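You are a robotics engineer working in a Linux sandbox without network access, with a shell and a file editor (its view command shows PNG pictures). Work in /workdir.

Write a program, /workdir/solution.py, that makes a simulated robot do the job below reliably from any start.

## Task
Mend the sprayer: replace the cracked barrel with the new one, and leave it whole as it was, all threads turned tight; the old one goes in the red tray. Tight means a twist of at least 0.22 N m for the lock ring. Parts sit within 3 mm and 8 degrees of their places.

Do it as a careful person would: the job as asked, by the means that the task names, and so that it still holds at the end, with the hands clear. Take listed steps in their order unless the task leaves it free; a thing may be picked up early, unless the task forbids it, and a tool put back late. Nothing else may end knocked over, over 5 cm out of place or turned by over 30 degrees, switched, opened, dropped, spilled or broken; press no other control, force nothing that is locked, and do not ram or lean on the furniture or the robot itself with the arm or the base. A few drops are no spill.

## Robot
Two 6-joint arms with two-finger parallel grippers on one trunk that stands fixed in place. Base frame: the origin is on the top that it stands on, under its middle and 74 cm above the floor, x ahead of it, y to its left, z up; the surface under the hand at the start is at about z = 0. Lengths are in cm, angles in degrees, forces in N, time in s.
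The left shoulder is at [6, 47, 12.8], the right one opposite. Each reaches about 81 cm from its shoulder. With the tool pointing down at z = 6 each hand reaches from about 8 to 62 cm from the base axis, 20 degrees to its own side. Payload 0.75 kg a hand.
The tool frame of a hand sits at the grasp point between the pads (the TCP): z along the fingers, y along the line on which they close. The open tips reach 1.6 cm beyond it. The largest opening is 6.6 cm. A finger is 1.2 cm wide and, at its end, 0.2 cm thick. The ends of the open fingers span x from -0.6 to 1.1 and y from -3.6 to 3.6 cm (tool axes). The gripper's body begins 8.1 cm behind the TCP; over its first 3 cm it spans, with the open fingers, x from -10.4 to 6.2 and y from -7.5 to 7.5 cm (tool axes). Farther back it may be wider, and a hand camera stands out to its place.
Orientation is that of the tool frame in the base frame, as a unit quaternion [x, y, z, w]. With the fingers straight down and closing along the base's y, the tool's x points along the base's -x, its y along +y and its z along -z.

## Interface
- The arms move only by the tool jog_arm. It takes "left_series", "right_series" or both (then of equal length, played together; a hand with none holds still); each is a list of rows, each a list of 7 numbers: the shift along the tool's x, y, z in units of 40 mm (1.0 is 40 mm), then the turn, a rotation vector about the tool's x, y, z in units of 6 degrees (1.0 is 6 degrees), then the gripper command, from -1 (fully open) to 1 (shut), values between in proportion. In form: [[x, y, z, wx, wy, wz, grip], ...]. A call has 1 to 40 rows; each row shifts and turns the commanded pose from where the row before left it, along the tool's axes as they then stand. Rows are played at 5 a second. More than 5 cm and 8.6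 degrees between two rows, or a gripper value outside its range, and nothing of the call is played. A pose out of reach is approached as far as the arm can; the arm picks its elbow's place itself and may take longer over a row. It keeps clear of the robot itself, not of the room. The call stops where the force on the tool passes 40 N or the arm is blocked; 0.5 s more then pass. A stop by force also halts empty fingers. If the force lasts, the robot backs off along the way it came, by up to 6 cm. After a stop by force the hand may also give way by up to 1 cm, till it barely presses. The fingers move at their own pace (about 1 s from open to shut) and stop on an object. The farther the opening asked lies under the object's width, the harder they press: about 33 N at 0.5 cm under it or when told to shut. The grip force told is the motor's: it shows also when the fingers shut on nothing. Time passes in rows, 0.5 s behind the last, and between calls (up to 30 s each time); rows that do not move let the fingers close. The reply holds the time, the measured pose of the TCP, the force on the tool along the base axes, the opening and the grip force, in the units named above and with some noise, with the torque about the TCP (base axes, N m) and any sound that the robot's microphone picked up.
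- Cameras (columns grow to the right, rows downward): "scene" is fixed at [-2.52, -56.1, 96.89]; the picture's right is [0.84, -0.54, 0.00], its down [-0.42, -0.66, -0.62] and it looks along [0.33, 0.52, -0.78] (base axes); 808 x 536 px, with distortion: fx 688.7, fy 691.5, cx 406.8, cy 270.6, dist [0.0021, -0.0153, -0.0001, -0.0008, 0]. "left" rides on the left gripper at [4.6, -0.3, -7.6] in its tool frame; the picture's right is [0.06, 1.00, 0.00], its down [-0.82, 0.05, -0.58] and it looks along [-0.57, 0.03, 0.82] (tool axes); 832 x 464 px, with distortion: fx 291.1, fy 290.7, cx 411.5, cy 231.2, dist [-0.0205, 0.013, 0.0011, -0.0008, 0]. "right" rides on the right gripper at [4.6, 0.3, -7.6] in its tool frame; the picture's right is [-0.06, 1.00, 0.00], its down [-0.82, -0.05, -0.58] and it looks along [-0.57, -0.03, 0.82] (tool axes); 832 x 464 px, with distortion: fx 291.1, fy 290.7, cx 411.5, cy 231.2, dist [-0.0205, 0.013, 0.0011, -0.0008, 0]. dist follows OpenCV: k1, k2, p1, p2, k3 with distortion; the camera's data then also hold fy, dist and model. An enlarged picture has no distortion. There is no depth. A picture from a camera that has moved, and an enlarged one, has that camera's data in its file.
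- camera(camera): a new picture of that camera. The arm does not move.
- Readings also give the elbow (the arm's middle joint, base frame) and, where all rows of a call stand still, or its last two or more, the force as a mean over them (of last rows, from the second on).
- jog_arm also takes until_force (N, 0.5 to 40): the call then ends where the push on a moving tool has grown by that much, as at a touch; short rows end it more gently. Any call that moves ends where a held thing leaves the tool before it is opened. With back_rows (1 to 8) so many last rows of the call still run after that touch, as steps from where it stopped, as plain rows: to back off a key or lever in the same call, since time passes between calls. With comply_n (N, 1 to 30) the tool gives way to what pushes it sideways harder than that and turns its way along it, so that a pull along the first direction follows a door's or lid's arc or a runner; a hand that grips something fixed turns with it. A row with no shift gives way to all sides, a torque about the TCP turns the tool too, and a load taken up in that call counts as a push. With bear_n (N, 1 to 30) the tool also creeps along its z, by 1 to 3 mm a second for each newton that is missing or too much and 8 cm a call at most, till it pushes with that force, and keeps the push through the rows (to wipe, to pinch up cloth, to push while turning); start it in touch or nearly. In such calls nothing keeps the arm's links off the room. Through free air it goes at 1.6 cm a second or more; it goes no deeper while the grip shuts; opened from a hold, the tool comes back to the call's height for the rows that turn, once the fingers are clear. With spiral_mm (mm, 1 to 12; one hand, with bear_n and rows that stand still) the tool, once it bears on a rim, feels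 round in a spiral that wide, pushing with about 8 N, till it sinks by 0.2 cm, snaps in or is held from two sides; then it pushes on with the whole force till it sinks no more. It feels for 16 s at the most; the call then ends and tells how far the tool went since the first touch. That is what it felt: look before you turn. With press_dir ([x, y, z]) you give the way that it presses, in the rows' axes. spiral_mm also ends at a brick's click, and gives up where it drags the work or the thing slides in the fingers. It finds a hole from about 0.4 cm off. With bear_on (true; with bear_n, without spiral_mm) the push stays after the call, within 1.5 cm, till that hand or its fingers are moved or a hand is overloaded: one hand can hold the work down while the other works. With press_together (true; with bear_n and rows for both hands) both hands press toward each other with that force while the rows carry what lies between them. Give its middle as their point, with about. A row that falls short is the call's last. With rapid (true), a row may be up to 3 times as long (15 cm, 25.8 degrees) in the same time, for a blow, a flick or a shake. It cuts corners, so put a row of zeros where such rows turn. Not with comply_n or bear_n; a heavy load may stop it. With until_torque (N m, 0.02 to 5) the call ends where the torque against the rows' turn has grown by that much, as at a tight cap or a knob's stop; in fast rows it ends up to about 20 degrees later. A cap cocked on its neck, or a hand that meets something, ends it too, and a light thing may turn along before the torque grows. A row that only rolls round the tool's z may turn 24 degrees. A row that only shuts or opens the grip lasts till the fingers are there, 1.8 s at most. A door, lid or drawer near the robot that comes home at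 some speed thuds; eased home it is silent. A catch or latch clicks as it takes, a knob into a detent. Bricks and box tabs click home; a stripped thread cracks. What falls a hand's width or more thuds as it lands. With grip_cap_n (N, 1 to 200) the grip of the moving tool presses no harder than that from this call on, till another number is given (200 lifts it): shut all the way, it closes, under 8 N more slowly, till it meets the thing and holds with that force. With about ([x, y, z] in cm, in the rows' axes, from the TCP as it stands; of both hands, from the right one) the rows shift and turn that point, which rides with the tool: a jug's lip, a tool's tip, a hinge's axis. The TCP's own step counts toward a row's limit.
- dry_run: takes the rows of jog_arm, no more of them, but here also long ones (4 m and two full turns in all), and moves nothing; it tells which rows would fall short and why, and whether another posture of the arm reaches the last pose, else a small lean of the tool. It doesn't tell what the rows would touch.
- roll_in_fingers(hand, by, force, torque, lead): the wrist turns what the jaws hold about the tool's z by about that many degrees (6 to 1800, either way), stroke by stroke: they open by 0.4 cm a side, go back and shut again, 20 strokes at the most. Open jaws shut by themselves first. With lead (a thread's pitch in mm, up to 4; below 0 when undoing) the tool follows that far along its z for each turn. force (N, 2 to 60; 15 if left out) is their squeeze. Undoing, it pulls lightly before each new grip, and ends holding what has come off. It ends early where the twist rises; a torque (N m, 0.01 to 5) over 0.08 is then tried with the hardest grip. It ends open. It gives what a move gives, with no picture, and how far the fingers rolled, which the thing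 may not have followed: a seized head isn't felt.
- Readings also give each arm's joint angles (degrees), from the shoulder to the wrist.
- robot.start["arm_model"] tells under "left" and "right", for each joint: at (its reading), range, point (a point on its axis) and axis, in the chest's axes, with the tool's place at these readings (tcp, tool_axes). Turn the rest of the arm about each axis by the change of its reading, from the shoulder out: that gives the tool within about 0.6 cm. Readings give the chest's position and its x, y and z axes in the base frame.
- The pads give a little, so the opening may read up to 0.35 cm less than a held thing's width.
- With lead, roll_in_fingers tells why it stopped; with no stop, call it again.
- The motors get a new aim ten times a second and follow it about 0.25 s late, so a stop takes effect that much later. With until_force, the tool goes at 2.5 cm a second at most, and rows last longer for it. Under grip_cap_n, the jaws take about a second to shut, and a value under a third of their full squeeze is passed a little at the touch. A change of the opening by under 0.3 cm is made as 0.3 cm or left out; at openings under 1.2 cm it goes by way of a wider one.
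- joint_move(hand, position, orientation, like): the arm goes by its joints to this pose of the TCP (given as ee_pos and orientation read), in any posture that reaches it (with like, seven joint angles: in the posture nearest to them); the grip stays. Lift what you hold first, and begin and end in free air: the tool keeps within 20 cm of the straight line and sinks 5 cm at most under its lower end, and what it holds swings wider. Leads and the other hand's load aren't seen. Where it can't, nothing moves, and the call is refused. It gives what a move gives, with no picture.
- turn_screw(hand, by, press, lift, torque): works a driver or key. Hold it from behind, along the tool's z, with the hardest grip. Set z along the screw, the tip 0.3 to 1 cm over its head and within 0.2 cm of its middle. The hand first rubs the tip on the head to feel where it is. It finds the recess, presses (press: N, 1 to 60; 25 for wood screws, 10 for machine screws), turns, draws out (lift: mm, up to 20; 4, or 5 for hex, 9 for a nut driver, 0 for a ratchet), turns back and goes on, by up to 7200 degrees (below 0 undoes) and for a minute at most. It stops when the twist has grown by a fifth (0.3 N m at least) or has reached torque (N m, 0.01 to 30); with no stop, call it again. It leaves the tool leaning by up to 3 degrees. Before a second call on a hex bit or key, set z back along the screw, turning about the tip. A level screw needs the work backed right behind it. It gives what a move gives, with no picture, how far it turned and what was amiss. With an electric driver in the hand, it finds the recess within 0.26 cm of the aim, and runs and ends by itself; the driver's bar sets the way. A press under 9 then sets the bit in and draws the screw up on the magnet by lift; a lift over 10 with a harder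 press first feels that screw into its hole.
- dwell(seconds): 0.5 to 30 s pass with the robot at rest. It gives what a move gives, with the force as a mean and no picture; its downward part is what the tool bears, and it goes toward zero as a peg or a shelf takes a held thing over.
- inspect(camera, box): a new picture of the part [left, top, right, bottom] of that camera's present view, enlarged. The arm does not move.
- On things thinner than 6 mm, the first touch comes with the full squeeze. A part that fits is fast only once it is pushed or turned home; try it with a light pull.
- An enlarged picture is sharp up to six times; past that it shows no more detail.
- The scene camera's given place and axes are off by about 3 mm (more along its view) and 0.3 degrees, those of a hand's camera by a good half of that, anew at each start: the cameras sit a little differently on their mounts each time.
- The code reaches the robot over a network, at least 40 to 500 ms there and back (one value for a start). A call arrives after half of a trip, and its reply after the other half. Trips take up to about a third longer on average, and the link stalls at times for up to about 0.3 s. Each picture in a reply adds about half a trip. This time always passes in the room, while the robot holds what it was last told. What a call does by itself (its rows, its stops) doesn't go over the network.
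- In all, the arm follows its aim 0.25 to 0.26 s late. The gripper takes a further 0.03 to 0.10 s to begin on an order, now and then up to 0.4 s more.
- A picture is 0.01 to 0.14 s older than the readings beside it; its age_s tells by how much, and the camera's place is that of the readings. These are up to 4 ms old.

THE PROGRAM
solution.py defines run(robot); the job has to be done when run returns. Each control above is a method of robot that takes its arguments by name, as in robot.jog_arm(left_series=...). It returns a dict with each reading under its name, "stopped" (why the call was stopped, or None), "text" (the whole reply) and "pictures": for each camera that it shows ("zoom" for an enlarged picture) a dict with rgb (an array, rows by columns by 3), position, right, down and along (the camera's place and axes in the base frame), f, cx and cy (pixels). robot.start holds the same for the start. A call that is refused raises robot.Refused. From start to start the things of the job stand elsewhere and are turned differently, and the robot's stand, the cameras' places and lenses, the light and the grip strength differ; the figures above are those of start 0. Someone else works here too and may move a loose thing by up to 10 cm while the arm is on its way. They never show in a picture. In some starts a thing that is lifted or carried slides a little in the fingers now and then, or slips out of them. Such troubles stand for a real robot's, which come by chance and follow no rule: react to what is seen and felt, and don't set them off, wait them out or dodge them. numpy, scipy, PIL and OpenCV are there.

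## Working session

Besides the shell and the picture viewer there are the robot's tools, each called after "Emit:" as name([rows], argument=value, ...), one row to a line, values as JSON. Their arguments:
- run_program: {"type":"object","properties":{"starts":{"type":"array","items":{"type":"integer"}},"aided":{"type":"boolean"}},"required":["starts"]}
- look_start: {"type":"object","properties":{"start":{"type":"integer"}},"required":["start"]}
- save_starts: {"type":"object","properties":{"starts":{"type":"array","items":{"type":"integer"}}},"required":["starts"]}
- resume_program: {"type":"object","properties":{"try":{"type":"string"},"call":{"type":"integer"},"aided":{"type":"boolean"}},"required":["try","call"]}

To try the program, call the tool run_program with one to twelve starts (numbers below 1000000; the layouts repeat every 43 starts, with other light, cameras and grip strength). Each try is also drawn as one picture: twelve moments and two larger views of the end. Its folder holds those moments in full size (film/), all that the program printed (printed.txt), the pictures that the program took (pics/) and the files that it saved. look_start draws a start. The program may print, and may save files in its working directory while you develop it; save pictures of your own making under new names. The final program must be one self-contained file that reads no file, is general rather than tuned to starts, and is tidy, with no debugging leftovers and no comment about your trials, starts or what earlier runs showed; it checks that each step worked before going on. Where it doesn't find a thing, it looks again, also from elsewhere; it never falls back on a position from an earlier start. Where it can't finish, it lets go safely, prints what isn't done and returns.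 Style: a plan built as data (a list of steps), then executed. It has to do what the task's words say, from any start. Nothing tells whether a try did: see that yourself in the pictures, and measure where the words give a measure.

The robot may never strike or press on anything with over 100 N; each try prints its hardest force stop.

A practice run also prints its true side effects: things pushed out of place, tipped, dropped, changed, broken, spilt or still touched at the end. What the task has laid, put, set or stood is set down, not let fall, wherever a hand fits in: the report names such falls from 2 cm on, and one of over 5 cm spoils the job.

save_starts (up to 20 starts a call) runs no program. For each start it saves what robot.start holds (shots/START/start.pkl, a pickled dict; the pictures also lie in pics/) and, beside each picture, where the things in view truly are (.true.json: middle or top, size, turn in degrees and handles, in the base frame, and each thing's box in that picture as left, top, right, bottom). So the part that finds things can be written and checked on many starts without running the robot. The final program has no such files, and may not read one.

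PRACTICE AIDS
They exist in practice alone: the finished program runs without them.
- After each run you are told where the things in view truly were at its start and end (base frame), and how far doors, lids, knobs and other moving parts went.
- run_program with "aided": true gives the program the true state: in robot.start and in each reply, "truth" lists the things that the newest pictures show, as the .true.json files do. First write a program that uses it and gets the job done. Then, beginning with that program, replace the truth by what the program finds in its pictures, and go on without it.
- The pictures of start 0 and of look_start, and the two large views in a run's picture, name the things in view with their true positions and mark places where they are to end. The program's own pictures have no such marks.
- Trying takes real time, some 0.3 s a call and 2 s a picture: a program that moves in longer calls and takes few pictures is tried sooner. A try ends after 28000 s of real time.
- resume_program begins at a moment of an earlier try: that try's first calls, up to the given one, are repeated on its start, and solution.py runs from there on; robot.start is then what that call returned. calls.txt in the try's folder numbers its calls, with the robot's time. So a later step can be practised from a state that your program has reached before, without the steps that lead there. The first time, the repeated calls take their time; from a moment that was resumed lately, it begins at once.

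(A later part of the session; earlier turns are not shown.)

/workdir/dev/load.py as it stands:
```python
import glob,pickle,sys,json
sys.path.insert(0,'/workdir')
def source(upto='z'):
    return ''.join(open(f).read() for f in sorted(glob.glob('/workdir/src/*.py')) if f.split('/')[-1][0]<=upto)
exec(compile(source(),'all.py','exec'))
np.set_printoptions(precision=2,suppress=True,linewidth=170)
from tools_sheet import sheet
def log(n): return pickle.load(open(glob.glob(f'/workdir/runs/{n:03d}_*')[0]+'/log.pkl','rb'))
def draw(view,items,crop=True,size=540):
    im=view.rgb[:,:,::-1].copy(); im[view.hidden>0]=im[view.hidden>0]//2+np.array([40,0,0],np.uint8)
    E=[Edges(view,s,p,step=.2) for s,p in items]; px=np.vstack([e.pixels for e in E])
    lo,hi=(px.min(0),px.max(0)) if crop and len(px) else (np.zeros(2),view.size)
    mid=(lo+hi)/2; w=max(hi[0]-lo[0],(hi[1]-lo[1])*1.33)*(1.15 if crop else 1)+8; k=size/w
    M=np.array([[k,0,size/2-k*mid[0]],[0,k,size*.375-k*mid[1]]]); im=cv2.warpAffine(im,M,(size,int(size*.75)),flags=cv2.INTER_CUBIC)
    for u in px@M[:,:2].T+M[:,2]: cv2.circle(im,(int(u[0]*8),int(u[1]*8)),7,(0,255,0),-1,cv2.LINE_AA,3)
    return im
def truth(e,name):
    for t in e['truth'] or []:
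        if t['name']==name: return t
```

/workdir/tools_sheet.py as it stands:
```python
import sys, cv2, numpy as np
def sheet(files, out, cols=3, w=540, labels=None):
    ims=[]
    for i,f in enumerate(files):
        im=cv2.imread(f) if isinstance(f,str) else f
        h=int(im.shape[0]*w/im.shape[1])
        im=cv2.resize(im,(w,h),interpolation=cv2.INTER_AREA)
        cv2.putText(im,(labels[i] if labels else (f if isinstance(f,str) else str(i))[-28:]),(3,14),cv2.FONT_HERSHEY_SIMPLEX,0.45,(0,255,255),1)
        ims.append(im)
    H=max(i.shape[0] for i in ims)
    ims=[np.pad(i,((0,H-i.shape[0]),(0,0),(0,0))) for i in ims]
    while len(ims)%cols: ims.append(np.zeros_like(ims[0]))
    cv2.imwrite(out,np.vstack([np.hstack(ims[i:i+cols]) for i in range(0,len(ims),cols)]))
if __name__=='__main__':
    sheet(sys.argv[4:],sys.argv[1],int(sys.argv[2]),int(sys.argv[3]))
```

View /workdir/tmp/a.png

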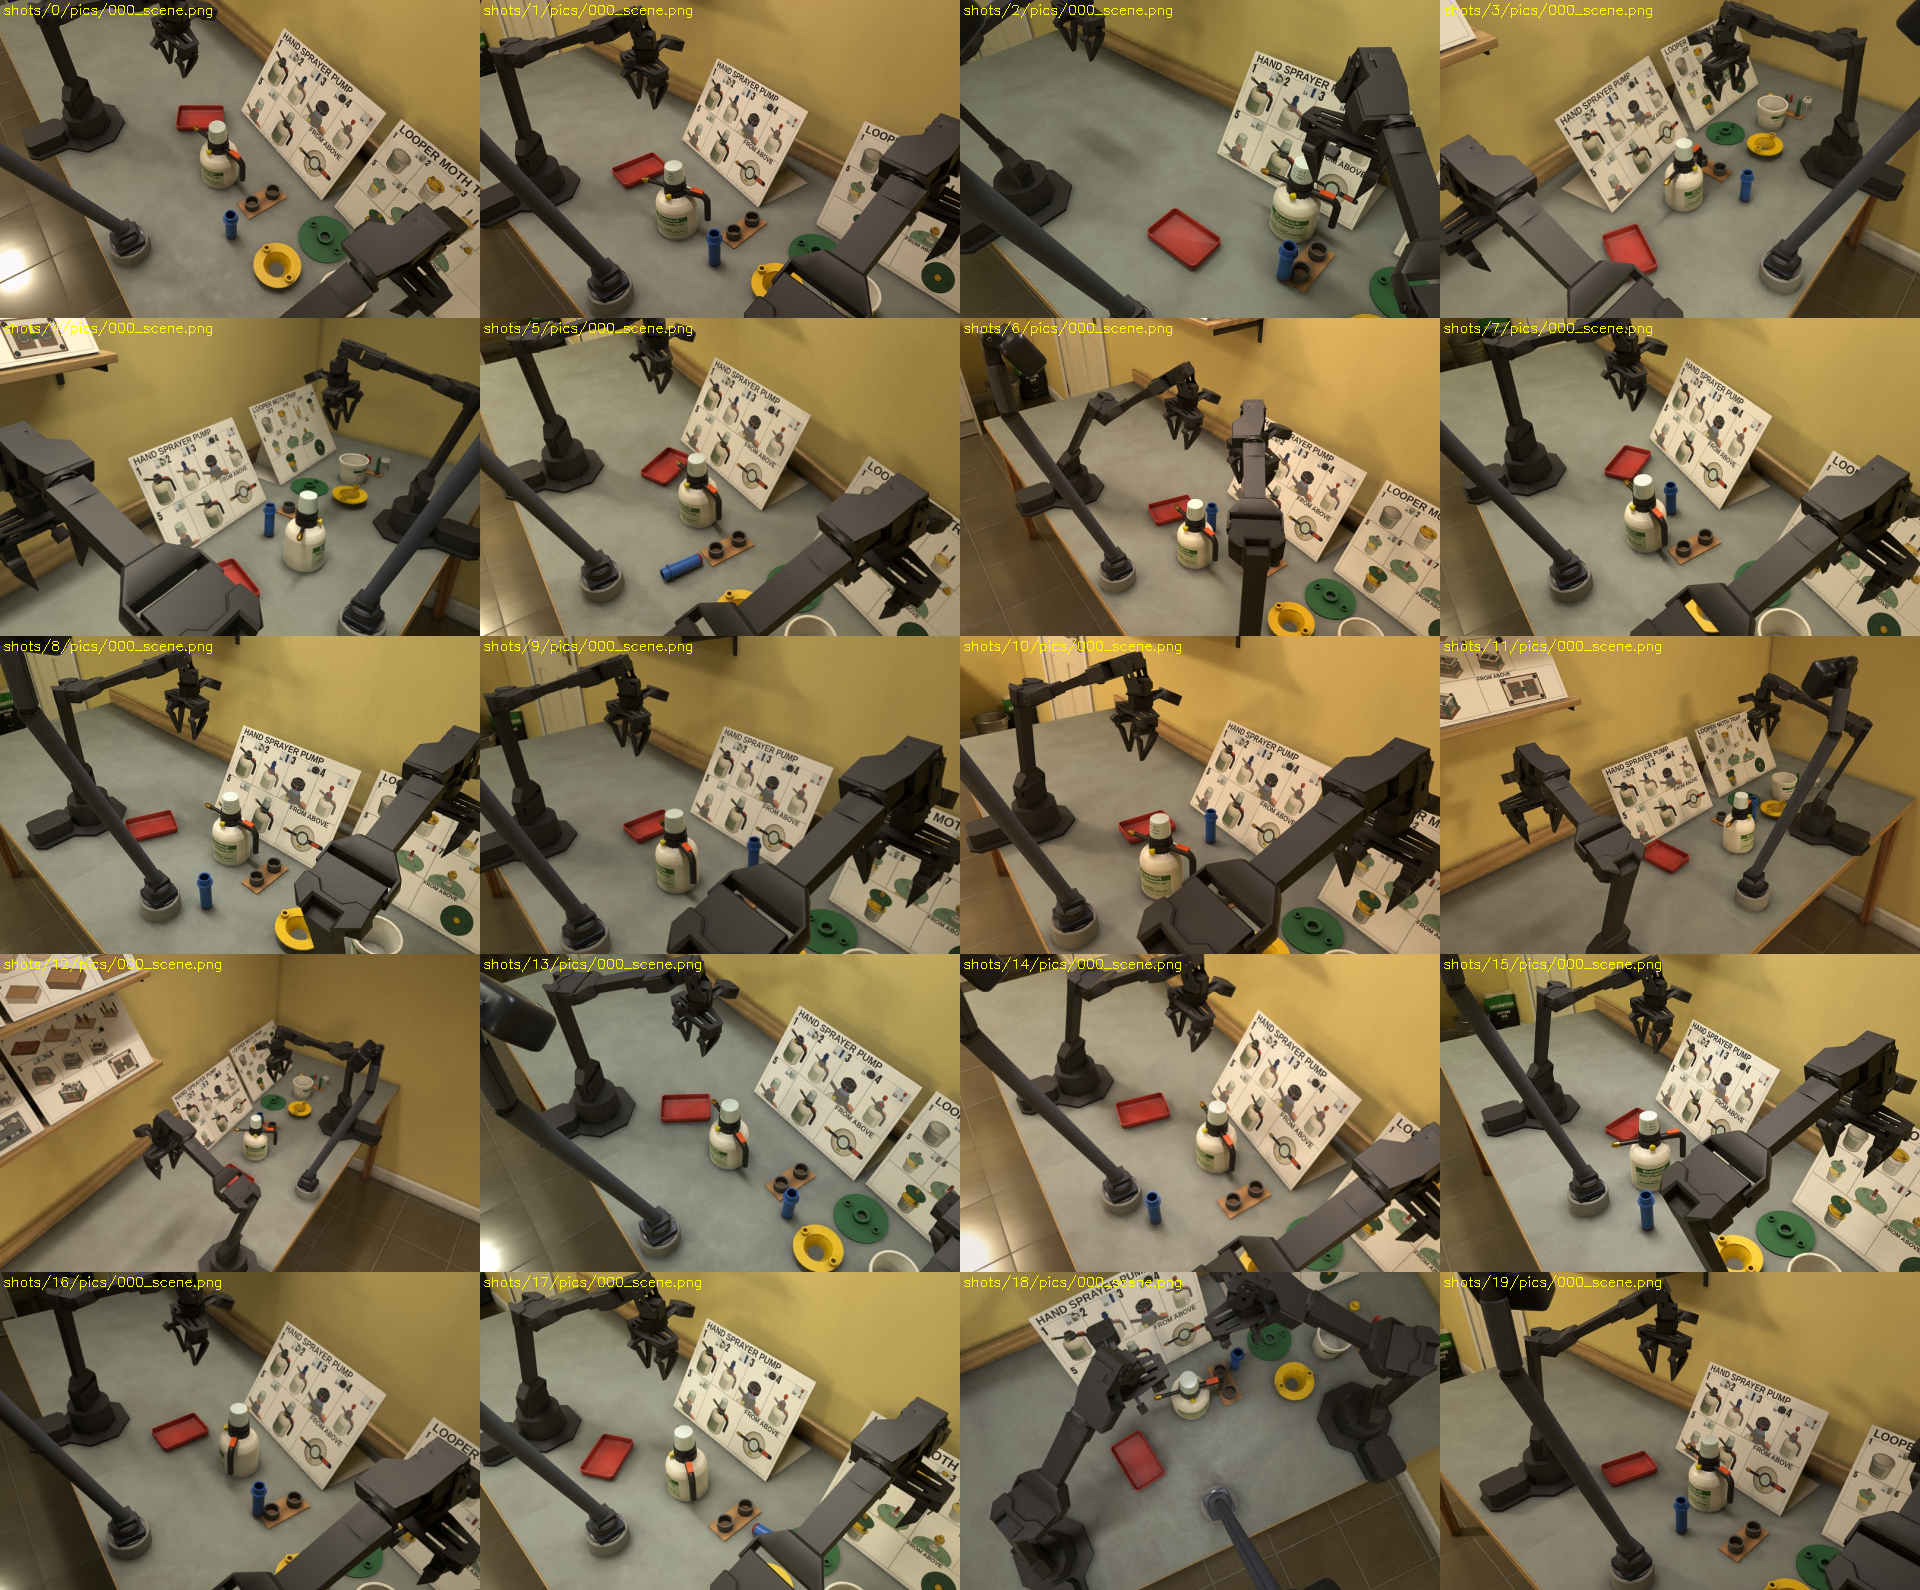

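```bash
cd /workdir && tail -n 40 runs/011_start0/printed.txt | cut -c1-260; tail -n 25 runs/011_start0/calls.txt | cut -c1-200; cat runs/010_start0/calls.txt | tail -n 30 | cut -c1-160
```

```text
   | time: 458.1 | ee_pos: [30.37, 14.27, 18.66] | mean force: [4.05, -5.43, 3.89] | moment: [0.25, 0.12, -0.03] | grip_width: 5.22 | gripper_force: 32.5
   | time: 460.0 | ee_pos: [30.33, 14.28, 18.28] | mean force: [3.63, -5.22, 4.15] | moment: [0.27, 0.15, 0.01] | grip_width: 5.22 | gripper_force: 33.0
   | time: 461.9 | ee_pos: [30.34, 14.27, 17.85] | mean force: [3.05, -4.35, 3.5] | moment: [0.26, 0.09, -0.03] | grip_width: 5.22 | gripper_force: 32.4
   | time: 463.7 | ee_pos: [30.35, 14.21, 17.52] | mean force: [1.9, -3.65, 5.07] | moment: [0.22, 0.1, -0.02] | grip_width: 5.22 | gripper_force: 32.9
   | time: 465.6 | ee_pos: [30.31, 14.17, 17.02] | mean force: [0.96, -2.17, 5.59] | moment: [0.29, 0.36, 0.0] | grip_width: 5.22 | gripper_force: 33.7
   | time: 467.5 | ee_pos: [30.36, 14.15, 17.0] | mean force: [3.01, -4.42, 14.61] | moment: [0.27, 0.44, 0.0] | grip_width: 5.21 | gripper_force: 32.5
  TRUTH ring on [('hand sprayer', [30.4, 14.0, 7.9], -92.0, 0), ('barrel', [23.5, -10.9, 5.3], 38.0, 0), ('pump plunger', [23.8, 34.1, 4.5], -95.0, 0), ('dosing cup', [18.0, 27.7, 2.1], -98.0, 0), ('lock ring', [30.4, 14.1, 16.5], 78.0, 0), ('cracked barrel', 
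  roll 180 476.0 [30.35, 14.11, 16.81] q7 -6.2 F [1.2, -1.9, 12.5] M [0.02, 0.76, 0.06] w 5.22 | R [0.2, 0.2, -1.0] 0.0 []
  TRUTH turned [('lock ring', [30.4, 14.1, 16.3], -101.0, 0)]
[15.0, 17.6]
  roll -180 480.9 [30.35, 14.34, 16.05] q7 172.9 F [-1.0, 1.5, -0.1] M [-0.11, -0.1, -0.02] w 6.59 | R [0.4, 0.7, -0.6] 0.01 []
  roll 180 490.3 [30.28, 14.18, 15.92] q7 -6.3 F [-1.0, -1.3, 2.9] M [0.25, 0.13, 0.03] w 5.21 | R [0.1, 1.3, -1.2] -0.07 []
  TRUTH turned [('hand sprayer', [30.3, 14.1, 8.0], -92.0, 1), ('lock ring', [30.2, 14.3, 16.2], 79.0, 1), ('cracked barrel', [30.2, 14.3, 12.7], -92.0, 1)]
[14.9, 17.6]
  roll -180 495.3 [30.37, 14.22, 15.7] q7 173.1 F [-1.0, 1.1, 0.8] M [-0.1, -0.1, 0.03] w 6.59 | R [0.3, 2.2, -0.9] -0.04 []
  roll 180 498.6 [30.47, 14.27, 15.67] q7 172.3 F [1.5, -1.4, 0.1] M [0.14, 0.15, -0.06] w 5.62 | R [-2.2, -0.2, -1.7] 0.14 ['stopped in row 3 (left hand): the torque grew by the amount asked; the commanded pose is now the measured one']
  TRUTH turned [('hand sprayer', [30.4, 14.2, 8.0], -97.0, 1), ('barrel', [23.4, -10.9, 5.3], 38.0, 1), ('lock ring', [30.4, 14.4, 16.2], 74.0, 1), ('cracked barrel', [30.4, 14.4, 12.6], -97.0, 1)]
[14.9, 17.6]
  roll 1.5 501.1 [30.48, 14.28, 15.67] q7 172.7 F [0.0, -0.1, -0.4] M [0.09, 0.1, 0.17] w 5.62 | R [-2.0, -1.5, -1.1] 0.05 []
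  roll 1.5 502.8 [30.52, 14.29, 15.67] q7 172.3 F [2.8, -4.3, 1.0] M [0.18, 0.16, 0.38] w 5.6 | R [-2.1, -0.8, -0.7] -0.09 []
  roll 1.5 504.4 [30.54, 14.27, 15.67] q7 171.8 F [1.2, -1.4, -0.4] M [-0.14, 0.16, 0.53] w 5.62 | R [-1.6, 0.4, -1.1] -0.13 []
  TRUTH tight [('hand sprayer', [30.5, 14.2, 8.0], -97.0, 1), ('lock ring', [30.5, 14.4, 16.2], 73.0, 1), ('cracked barrel', [30.5, 14.4, 12.6], -97.0, 1)]
{'name': 'lock ring', 'centre': [30.5, 14.4, 16.2], 'size': [5.5, 5.5, 2.6], 'yaw': 73.0, 'tilt': 1, 'foot_top_z': [14.9, 17.6]}
292 454.9 s jog_arm
293 456.3 s jog_arm
294 458.1 s jog_arm
295 460.0 s jog_arm
296 461.9 s jog_arm
297 463.7 s jog_arm
298 465.6 s jog_arm
299 467.5 s jog_arm
300 468.0 s inspect
301 476.0 s jog_arm
302 476.5 s inspect
303 478.1 s jog_arm
304 480.9 s jog_arm
305 483.0 s jog_arm
306 490.3 s jog_arm
307 490.9 s inspect
308 492.5 s jog_arm
309 495.3 s jog_arm
310 497.2 s jog_arm
311 498.6 s jog_arm
312 499.2 s inspect
313 501.1 s jog_arm
314 502.8 s jog_arm
315 504.4 s jog_arm
316 504.9 s inspect
300 480.3 s jog_arm
301 482.3 s jog_arm
302 489.3 s jog_arm
303 489.8 s inspect
304 492.1 s jog_arm
305 494.9 s jog_arm
306 496.9 s jog_arm
307 504.0 s jog_arm
308 504.5 s inspect
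309 506.7 s jog_arm
310 509.6 s jog_arm
311 511.6 s jog_arm
312 518.7 s jog_arm
313 519.2 s inspect
314 521.3 s jog_arm
315 524.2 s jog_arm
316 526.2 s jog_arm
317 533.2 s jog_arm
318 533.7 s inspect
319 536.1 s jog_arm
320 538.9 s jog_arm
321 540.8 s jog_arm
322 545.8 s jog_arm
323 546.3 s inspect
324 548.1 s jog_arm
325 549.8 s jog_arm
326 551.5 s jog_arm
327 553.0 s jog_arm
328 554.7 s jog_arm
329 555.4 s inspect
```

```bash
cd /workdir && python - <<'E'
import json
for s in range(20):
    T={}
    for c in('scene','left','right'):
        for t in json.load(open(f'shots/{s}/pics/000_{c}.true.json'))['things']:
            k=t['name'] if t['name']!='leaflet' else 'leaflet%d'%(t['centre'][1]>-25)
            T[k]=t
    f=lambda n:('%5.1f %5.1f %4.1f y%4d t%2d'%(*T[n]['centre'],T[n]['yaw'],T[n].get('tilt',0)) if n in T else ' '*26)
    print('%2d'%s,'S',f('hand sprayer'),'B',f('barrel'),'T',f('red tray'),'L',f('leaflet1'))
E
```

```text
 0 S  31.4   7.7  7.9 y -76 t 0 B  23.5 -10.9  5.3 y  38 t 0 T  37.3  30.0  1.2 y-123 t 0 L  60.1   5.3 13.3 y -91 t 0
 1 S  25.2   6.7  7.9 y -67 t 0 B  23.5  -9.2  5.3 y 162 t 0 T  31.3  32.6  1.2 y -97 t 0 L  58.5  15.3 13.3 y -99 t 0
 2 S  43.6  -7.6  7.9 y -82 t 0 B  30.2 -14.0  5.8 y -79 t 0 T  23.0   8.6  1.2 y   1 t 0 L  61.3   2.0 13.3 y -90 t 0
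 3 S  34.5  -6.0  7.9 y -83 t 0 B  20.7 -16.7  5.3 y -68 t 0 T  32.7  18.4  1.2 y-116 t 0 L  62.5  51.0 69.3 y -90 t 0
 4 S  23.2 -13.6  7.9 y -69 t 0 B  37.1 -16.9  5.3 y -42 t 0 T                            L                           
 5 S  31.3   7.9  7.9 y -83 t 0 B  18.1  -6.4  1.8 y -87 t87 T  32.6  30.6  1.2 y -64 t 0 L  54.6  21.3 13.3 y -85 t 0
 6 S  22.9  -5.7  7.9 y -87 t 0 B  33.7   0.7  5.3 y-129 t 0 T  28.5  15.5  1.2 y-103 t 0 L  60.0  -7.8 13.3 y -90 t 0
 7 S  22.7   3.0  7.9 y -89 t 0 B  33.2   7.6  5.3 y 112 t 0 T  33.4  33.0  1.2 y -55 t 0 L  55.6  21.2 13.3 y -92 t 0
 8 S  26.1   1.4  7.9 y -85 t 0 B   8.2  -7.9  5.3 y-165 t 0 T  16.1  27.7  1.2 y-114 t 0 L  46.2   0.0 13.3 y -88 t 0
 9 S  27.7   5.6  7.9 y -98 t 0 B  45.1  -4.1  5.3 y  31 t 0 T  35.2  31.0  1.2 y -90 t 0 L  60.4  10.5 13.3 y -88 t 0
10 S  23.4   1.4  7.9 y -65 t 0 B  44.1   9.7  5.3 y   7 t 0 T  32.0  25.3  1.2 y -95 t 0 L  60.2   8.9 13.3 y -90 t 0
11 S  20.2 -18.5  7.9 y -77 t 0 B  26.1 -34.0  5.3 y  24 t 0 T                            L  57.5  46.0 69.3 y -90 t 0
12 S  30.2  -7.3  7.9 y-149 t 0 B  37.1 -21.5  5.3 y -96 t 0 T                            L  62.5  46.0 69.3 y -90 t 0
13 S  28.3  10.2  7.9 y -99 t 0 B  28.9 -13.5  5.3 y -73 t 0 T  27.5  31.4  1.2 y-123 t 0 L  59.4   4.6 13.3 y -89 t 0
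14 S  27.3  -1.8  7.9 y -97 t 0 B   4.3  -9.9  5.3 y 109 t 0 T  17.9  24.6  1.2 y-102 t 0 L  48.7  -0.8 13.3 y -93 t 0
15 S  17.6  -1.2  7.9 y -19 t 0 B   8.0 -15.1  5.3 y 177 t 0 T  24.8  22.2  1.2 y -73 t 0 L  48.1  10.9 13.3 y -93 t 0
16 S  35.1   7.8  7.9 y-136 t 0 B  30.3  -9.3  5.8 y  89 t 0 T  26.6  27.8  1.2 y -89 t 0 L  59.2   8.6 13.3 y -92 t 0
17 S  24.2  -0.4  7.9 y-119 t 0 B  28.2 -27.3  2.0 y-180 t84 T  13.6  22.7  1.2 y -58 t 0 L  50.7   7.3 13.3 y -91 t 0
18 S  30.2  -5.1  7.9 y -98 t 0 B  35.1 -21.7  5.3 y-139 t 0 T  20.3  15.9  1.2 y -81 t 0 L  53.2   2.2 13.3 y -85 t 0
19 S  31.2   5.1  7.9 y -98 t 0 B  17.9   2.3  5.3 y 142 t 0 T  23.8  30.5  1.2 y-106 t 0 L  50.3   7.4 13.3 y -93 t 0
```

```bash
cd /workdir && python - <<'E'
import sys; sys.path.insert(0,'dev')
from load import *
for n in (4,5,6,7,8,9):
    L=log(n); print(n,[(i,e['cam'][0]+('z' if e['box'] else ''),e['tag']) for i,e in enumerate(L)])
ims=[];lab=[]
for n,i in [(5,0),(5,2),(6,1),(6,3),(6,4),(7,2),(7,4),(8,1),(9,0),(9,8),(9,15),(9,18)]:
    e=log(n)[i]; ims.append(e['pic']['rgb'][:,:,::-1].copy()); lab.append(f"{n}/{i} {e['cam']} {e['tag']}")
sheet(ims,'tmp/a.png',3,640,lab)
E
```

```text
4 [(0, 'l', ''), (1, 'l', ''), (2, 'l', ''), (3, 'l', ''), (4, 'l', ''), (5, 'l', ''), (6, 'l', ''), (7, 'l', ''), (8, 'l', ''), (9, 'l', ''), (10, 'l', ''), (11, 'l', ''), (12, 'l', ''), (13, 'l', ''), (14, 'l', ''), (15, 'l', ''), (16, 'l', ''), (17, 'l', ''), (18, 'l', ''), (19, 'l', ''), (20, 'l', ''), (21, 'r', ''), (22, 'r', ''), (23, 'r', ''), (24, 'r', ''), (25, 'r', ''), (26, 'r', ''), (27, 'r', ''), (28, 'r', ''), (29, 'r', ''), (30, 's', ''), (31, 's', ''), (32, 'sz', ''), (33, 'sz', ''), (34, 'sz', ''), (35, 'sz', ''), (36, 'sz', ''), (37, 'sz', '')]
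5 [(0, 'r', 'pre'), (1, 'r', 'at'), (2, 'r', 'gripped'), (3, 's', 'gripped'), (4, 's', 'lifted'), (5, 's', 'down'), (6, 's', 'slid'), (7, 'r', 'slid')]
6 [(0, 's', ''), (1, 'l', 'above'), (2, 'lz', 'abovez'), (3, 'l', 'above2'), (4, 'l', 'at'), (5, 'sz', 'at'), (6, 'l', 'gripped'), (7, 'sz', 'lifted'), (8, 'l', 'lifted'), (9, 'l', 'up'), (10, 'sz', 'up'), (11, 'l', 'low'), (12, 'l', 'set'), (13, 'l', 'left it'), (14, 'l', 'above'), (15, 'lz', 'abovez'), (16, 'sz', 'open')]
7 [(0, 's', ''), (1, 'l', 'above2'), (2, 'l', 'gripped'), (3, 'l', 'pull'), (4, 'l', 'pull'), (5, 'sz', 'lifted'), (6, 'l', 'lifted'), (7, 'l', 'low'), (8, 'sz', 'low'), (9, 'l', 'set'), (10, 'l', 'left it'), (11, 'sz', 'stands'), (12, 'l', 'above'), (13, 'lz', 'abovez'), (14, 'l', 'at ring'), (15, 'sz', 'at ring'), (16, 'l', 'rolled'), (17, 'l', 'rolled')]
8 [(0, 's', ''), (1, 'lz', 'g'), (2, 'lz', 'g'), (3, 'lz', 'g'), (4, 'l', 'g'), (5, 'l', 'g'), (6, 'l', 'g'), (7, 'l', 'g'), (8, 'l', 'g'), (9, 'l', 'g'), (10, 'l', 'off'), (11, 'sz', 'off')]
9 [(0, 's', ''), (1, 'l', 'ring low'), (2, 'l', 'ring parked'), (3, 'lz', 'ring parked'), (4, 's', ''), (5, 'lz', 'old barrel'), (6, 'sz', 'old barrel'), (7, 'l', 'gripped'), (8, 'l', 'out'), (9, 'sz', 'out'), (10, 'sz', 'neck'), (11, 'l', 'low'), (12, 'l', 'stands'), (13, 'sz', 'stands'), (14, 'lz', 'bare'), (15, 'l', 'bare'), (16, 'lz', 'bare close'), (17, 's', ''), (18, 'l', 'over'), (19, 'lz', 'over')]
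```

View /workdir/tmp/a.png

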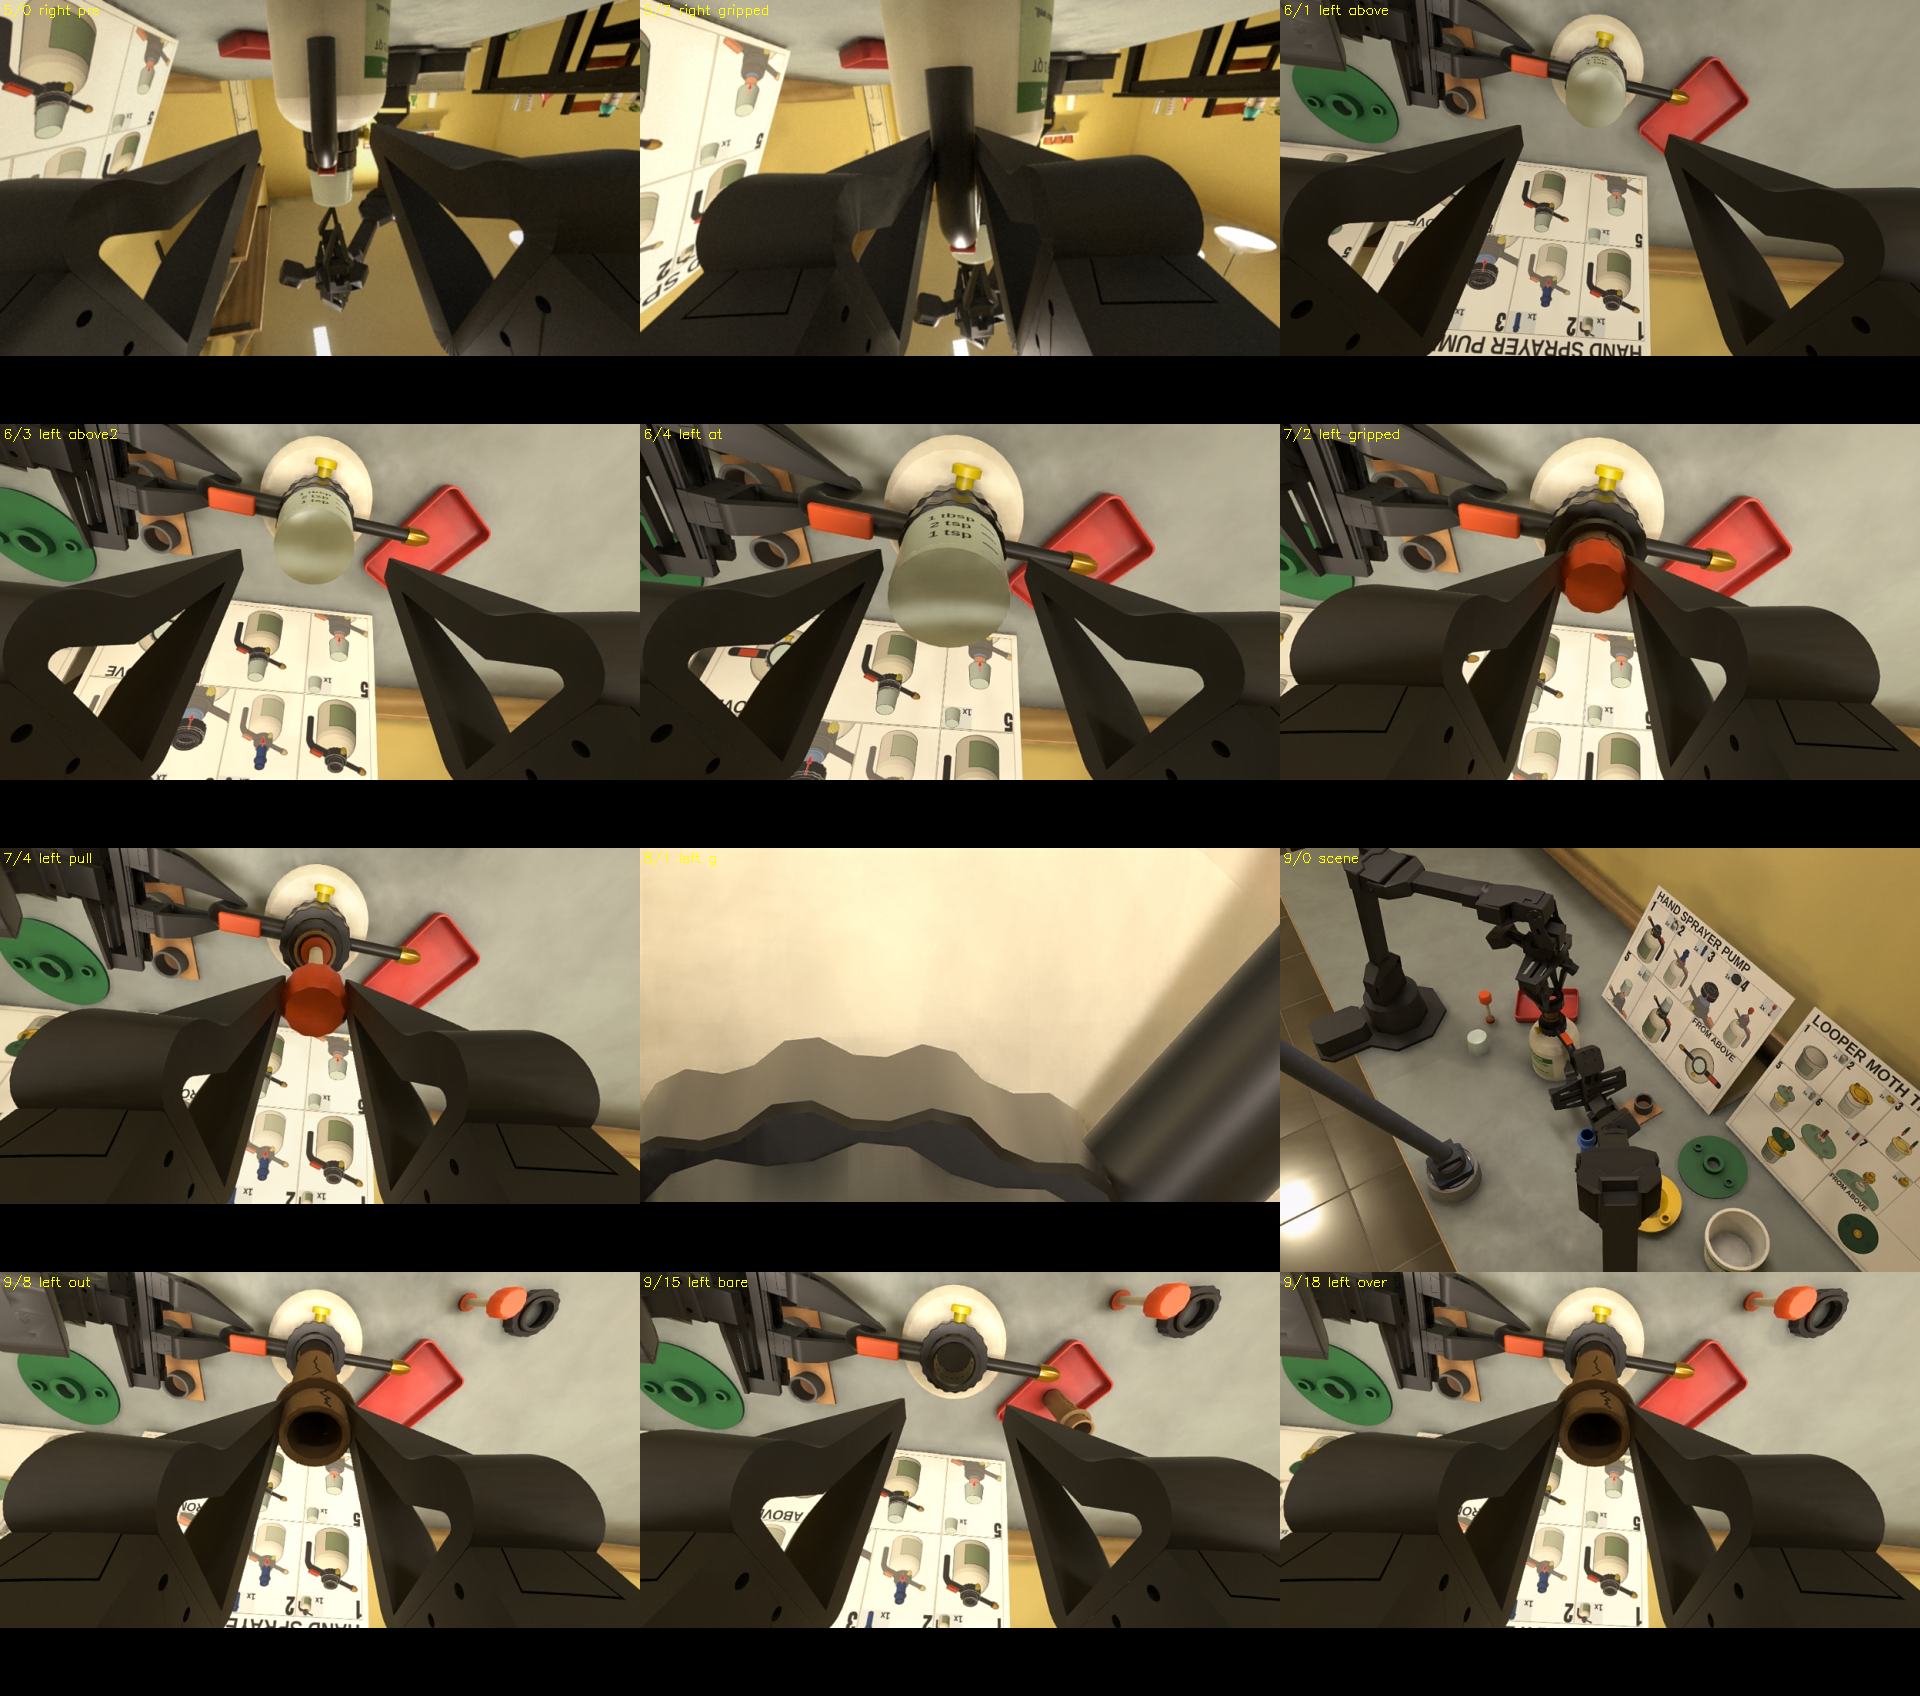

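```bash
cd /workdir && python - <<'E'
import sys; sys.path.insert(0,'dev')
from load import *
ims=[];lab=[]
for n,i in [(4,36),(6,15),(6,16),(7,11),(7,13),(9,3),(9,5),(9,9),(9,10),(9,14),(9,19),(7,5)]:
    e=log(n)[i]; ims.append(e['pic']['rgb'][:,:,::-1].copy()); lab.append(f"{n}/{i} {e['cam']} {e['tag']}")
sheet(ims,'tmp/a.png',3,640,lab)
E
grep -h joint_move -B1 runs/005_start0/calls.txt runs/004_start0/calls.txt | head -40
```

```text
1 2.6 s joint_move
--
78 115.7 s camera
79 118.2 s joint_move
80 118.9 s camera
81 121.3 s joint_move
82 121.7 s camera
83 124.5 s joint_move
84 125.0 s camera
85 129.6 s joint_move
--
87 130.8 s camera
88 134.9 s joint_move
```

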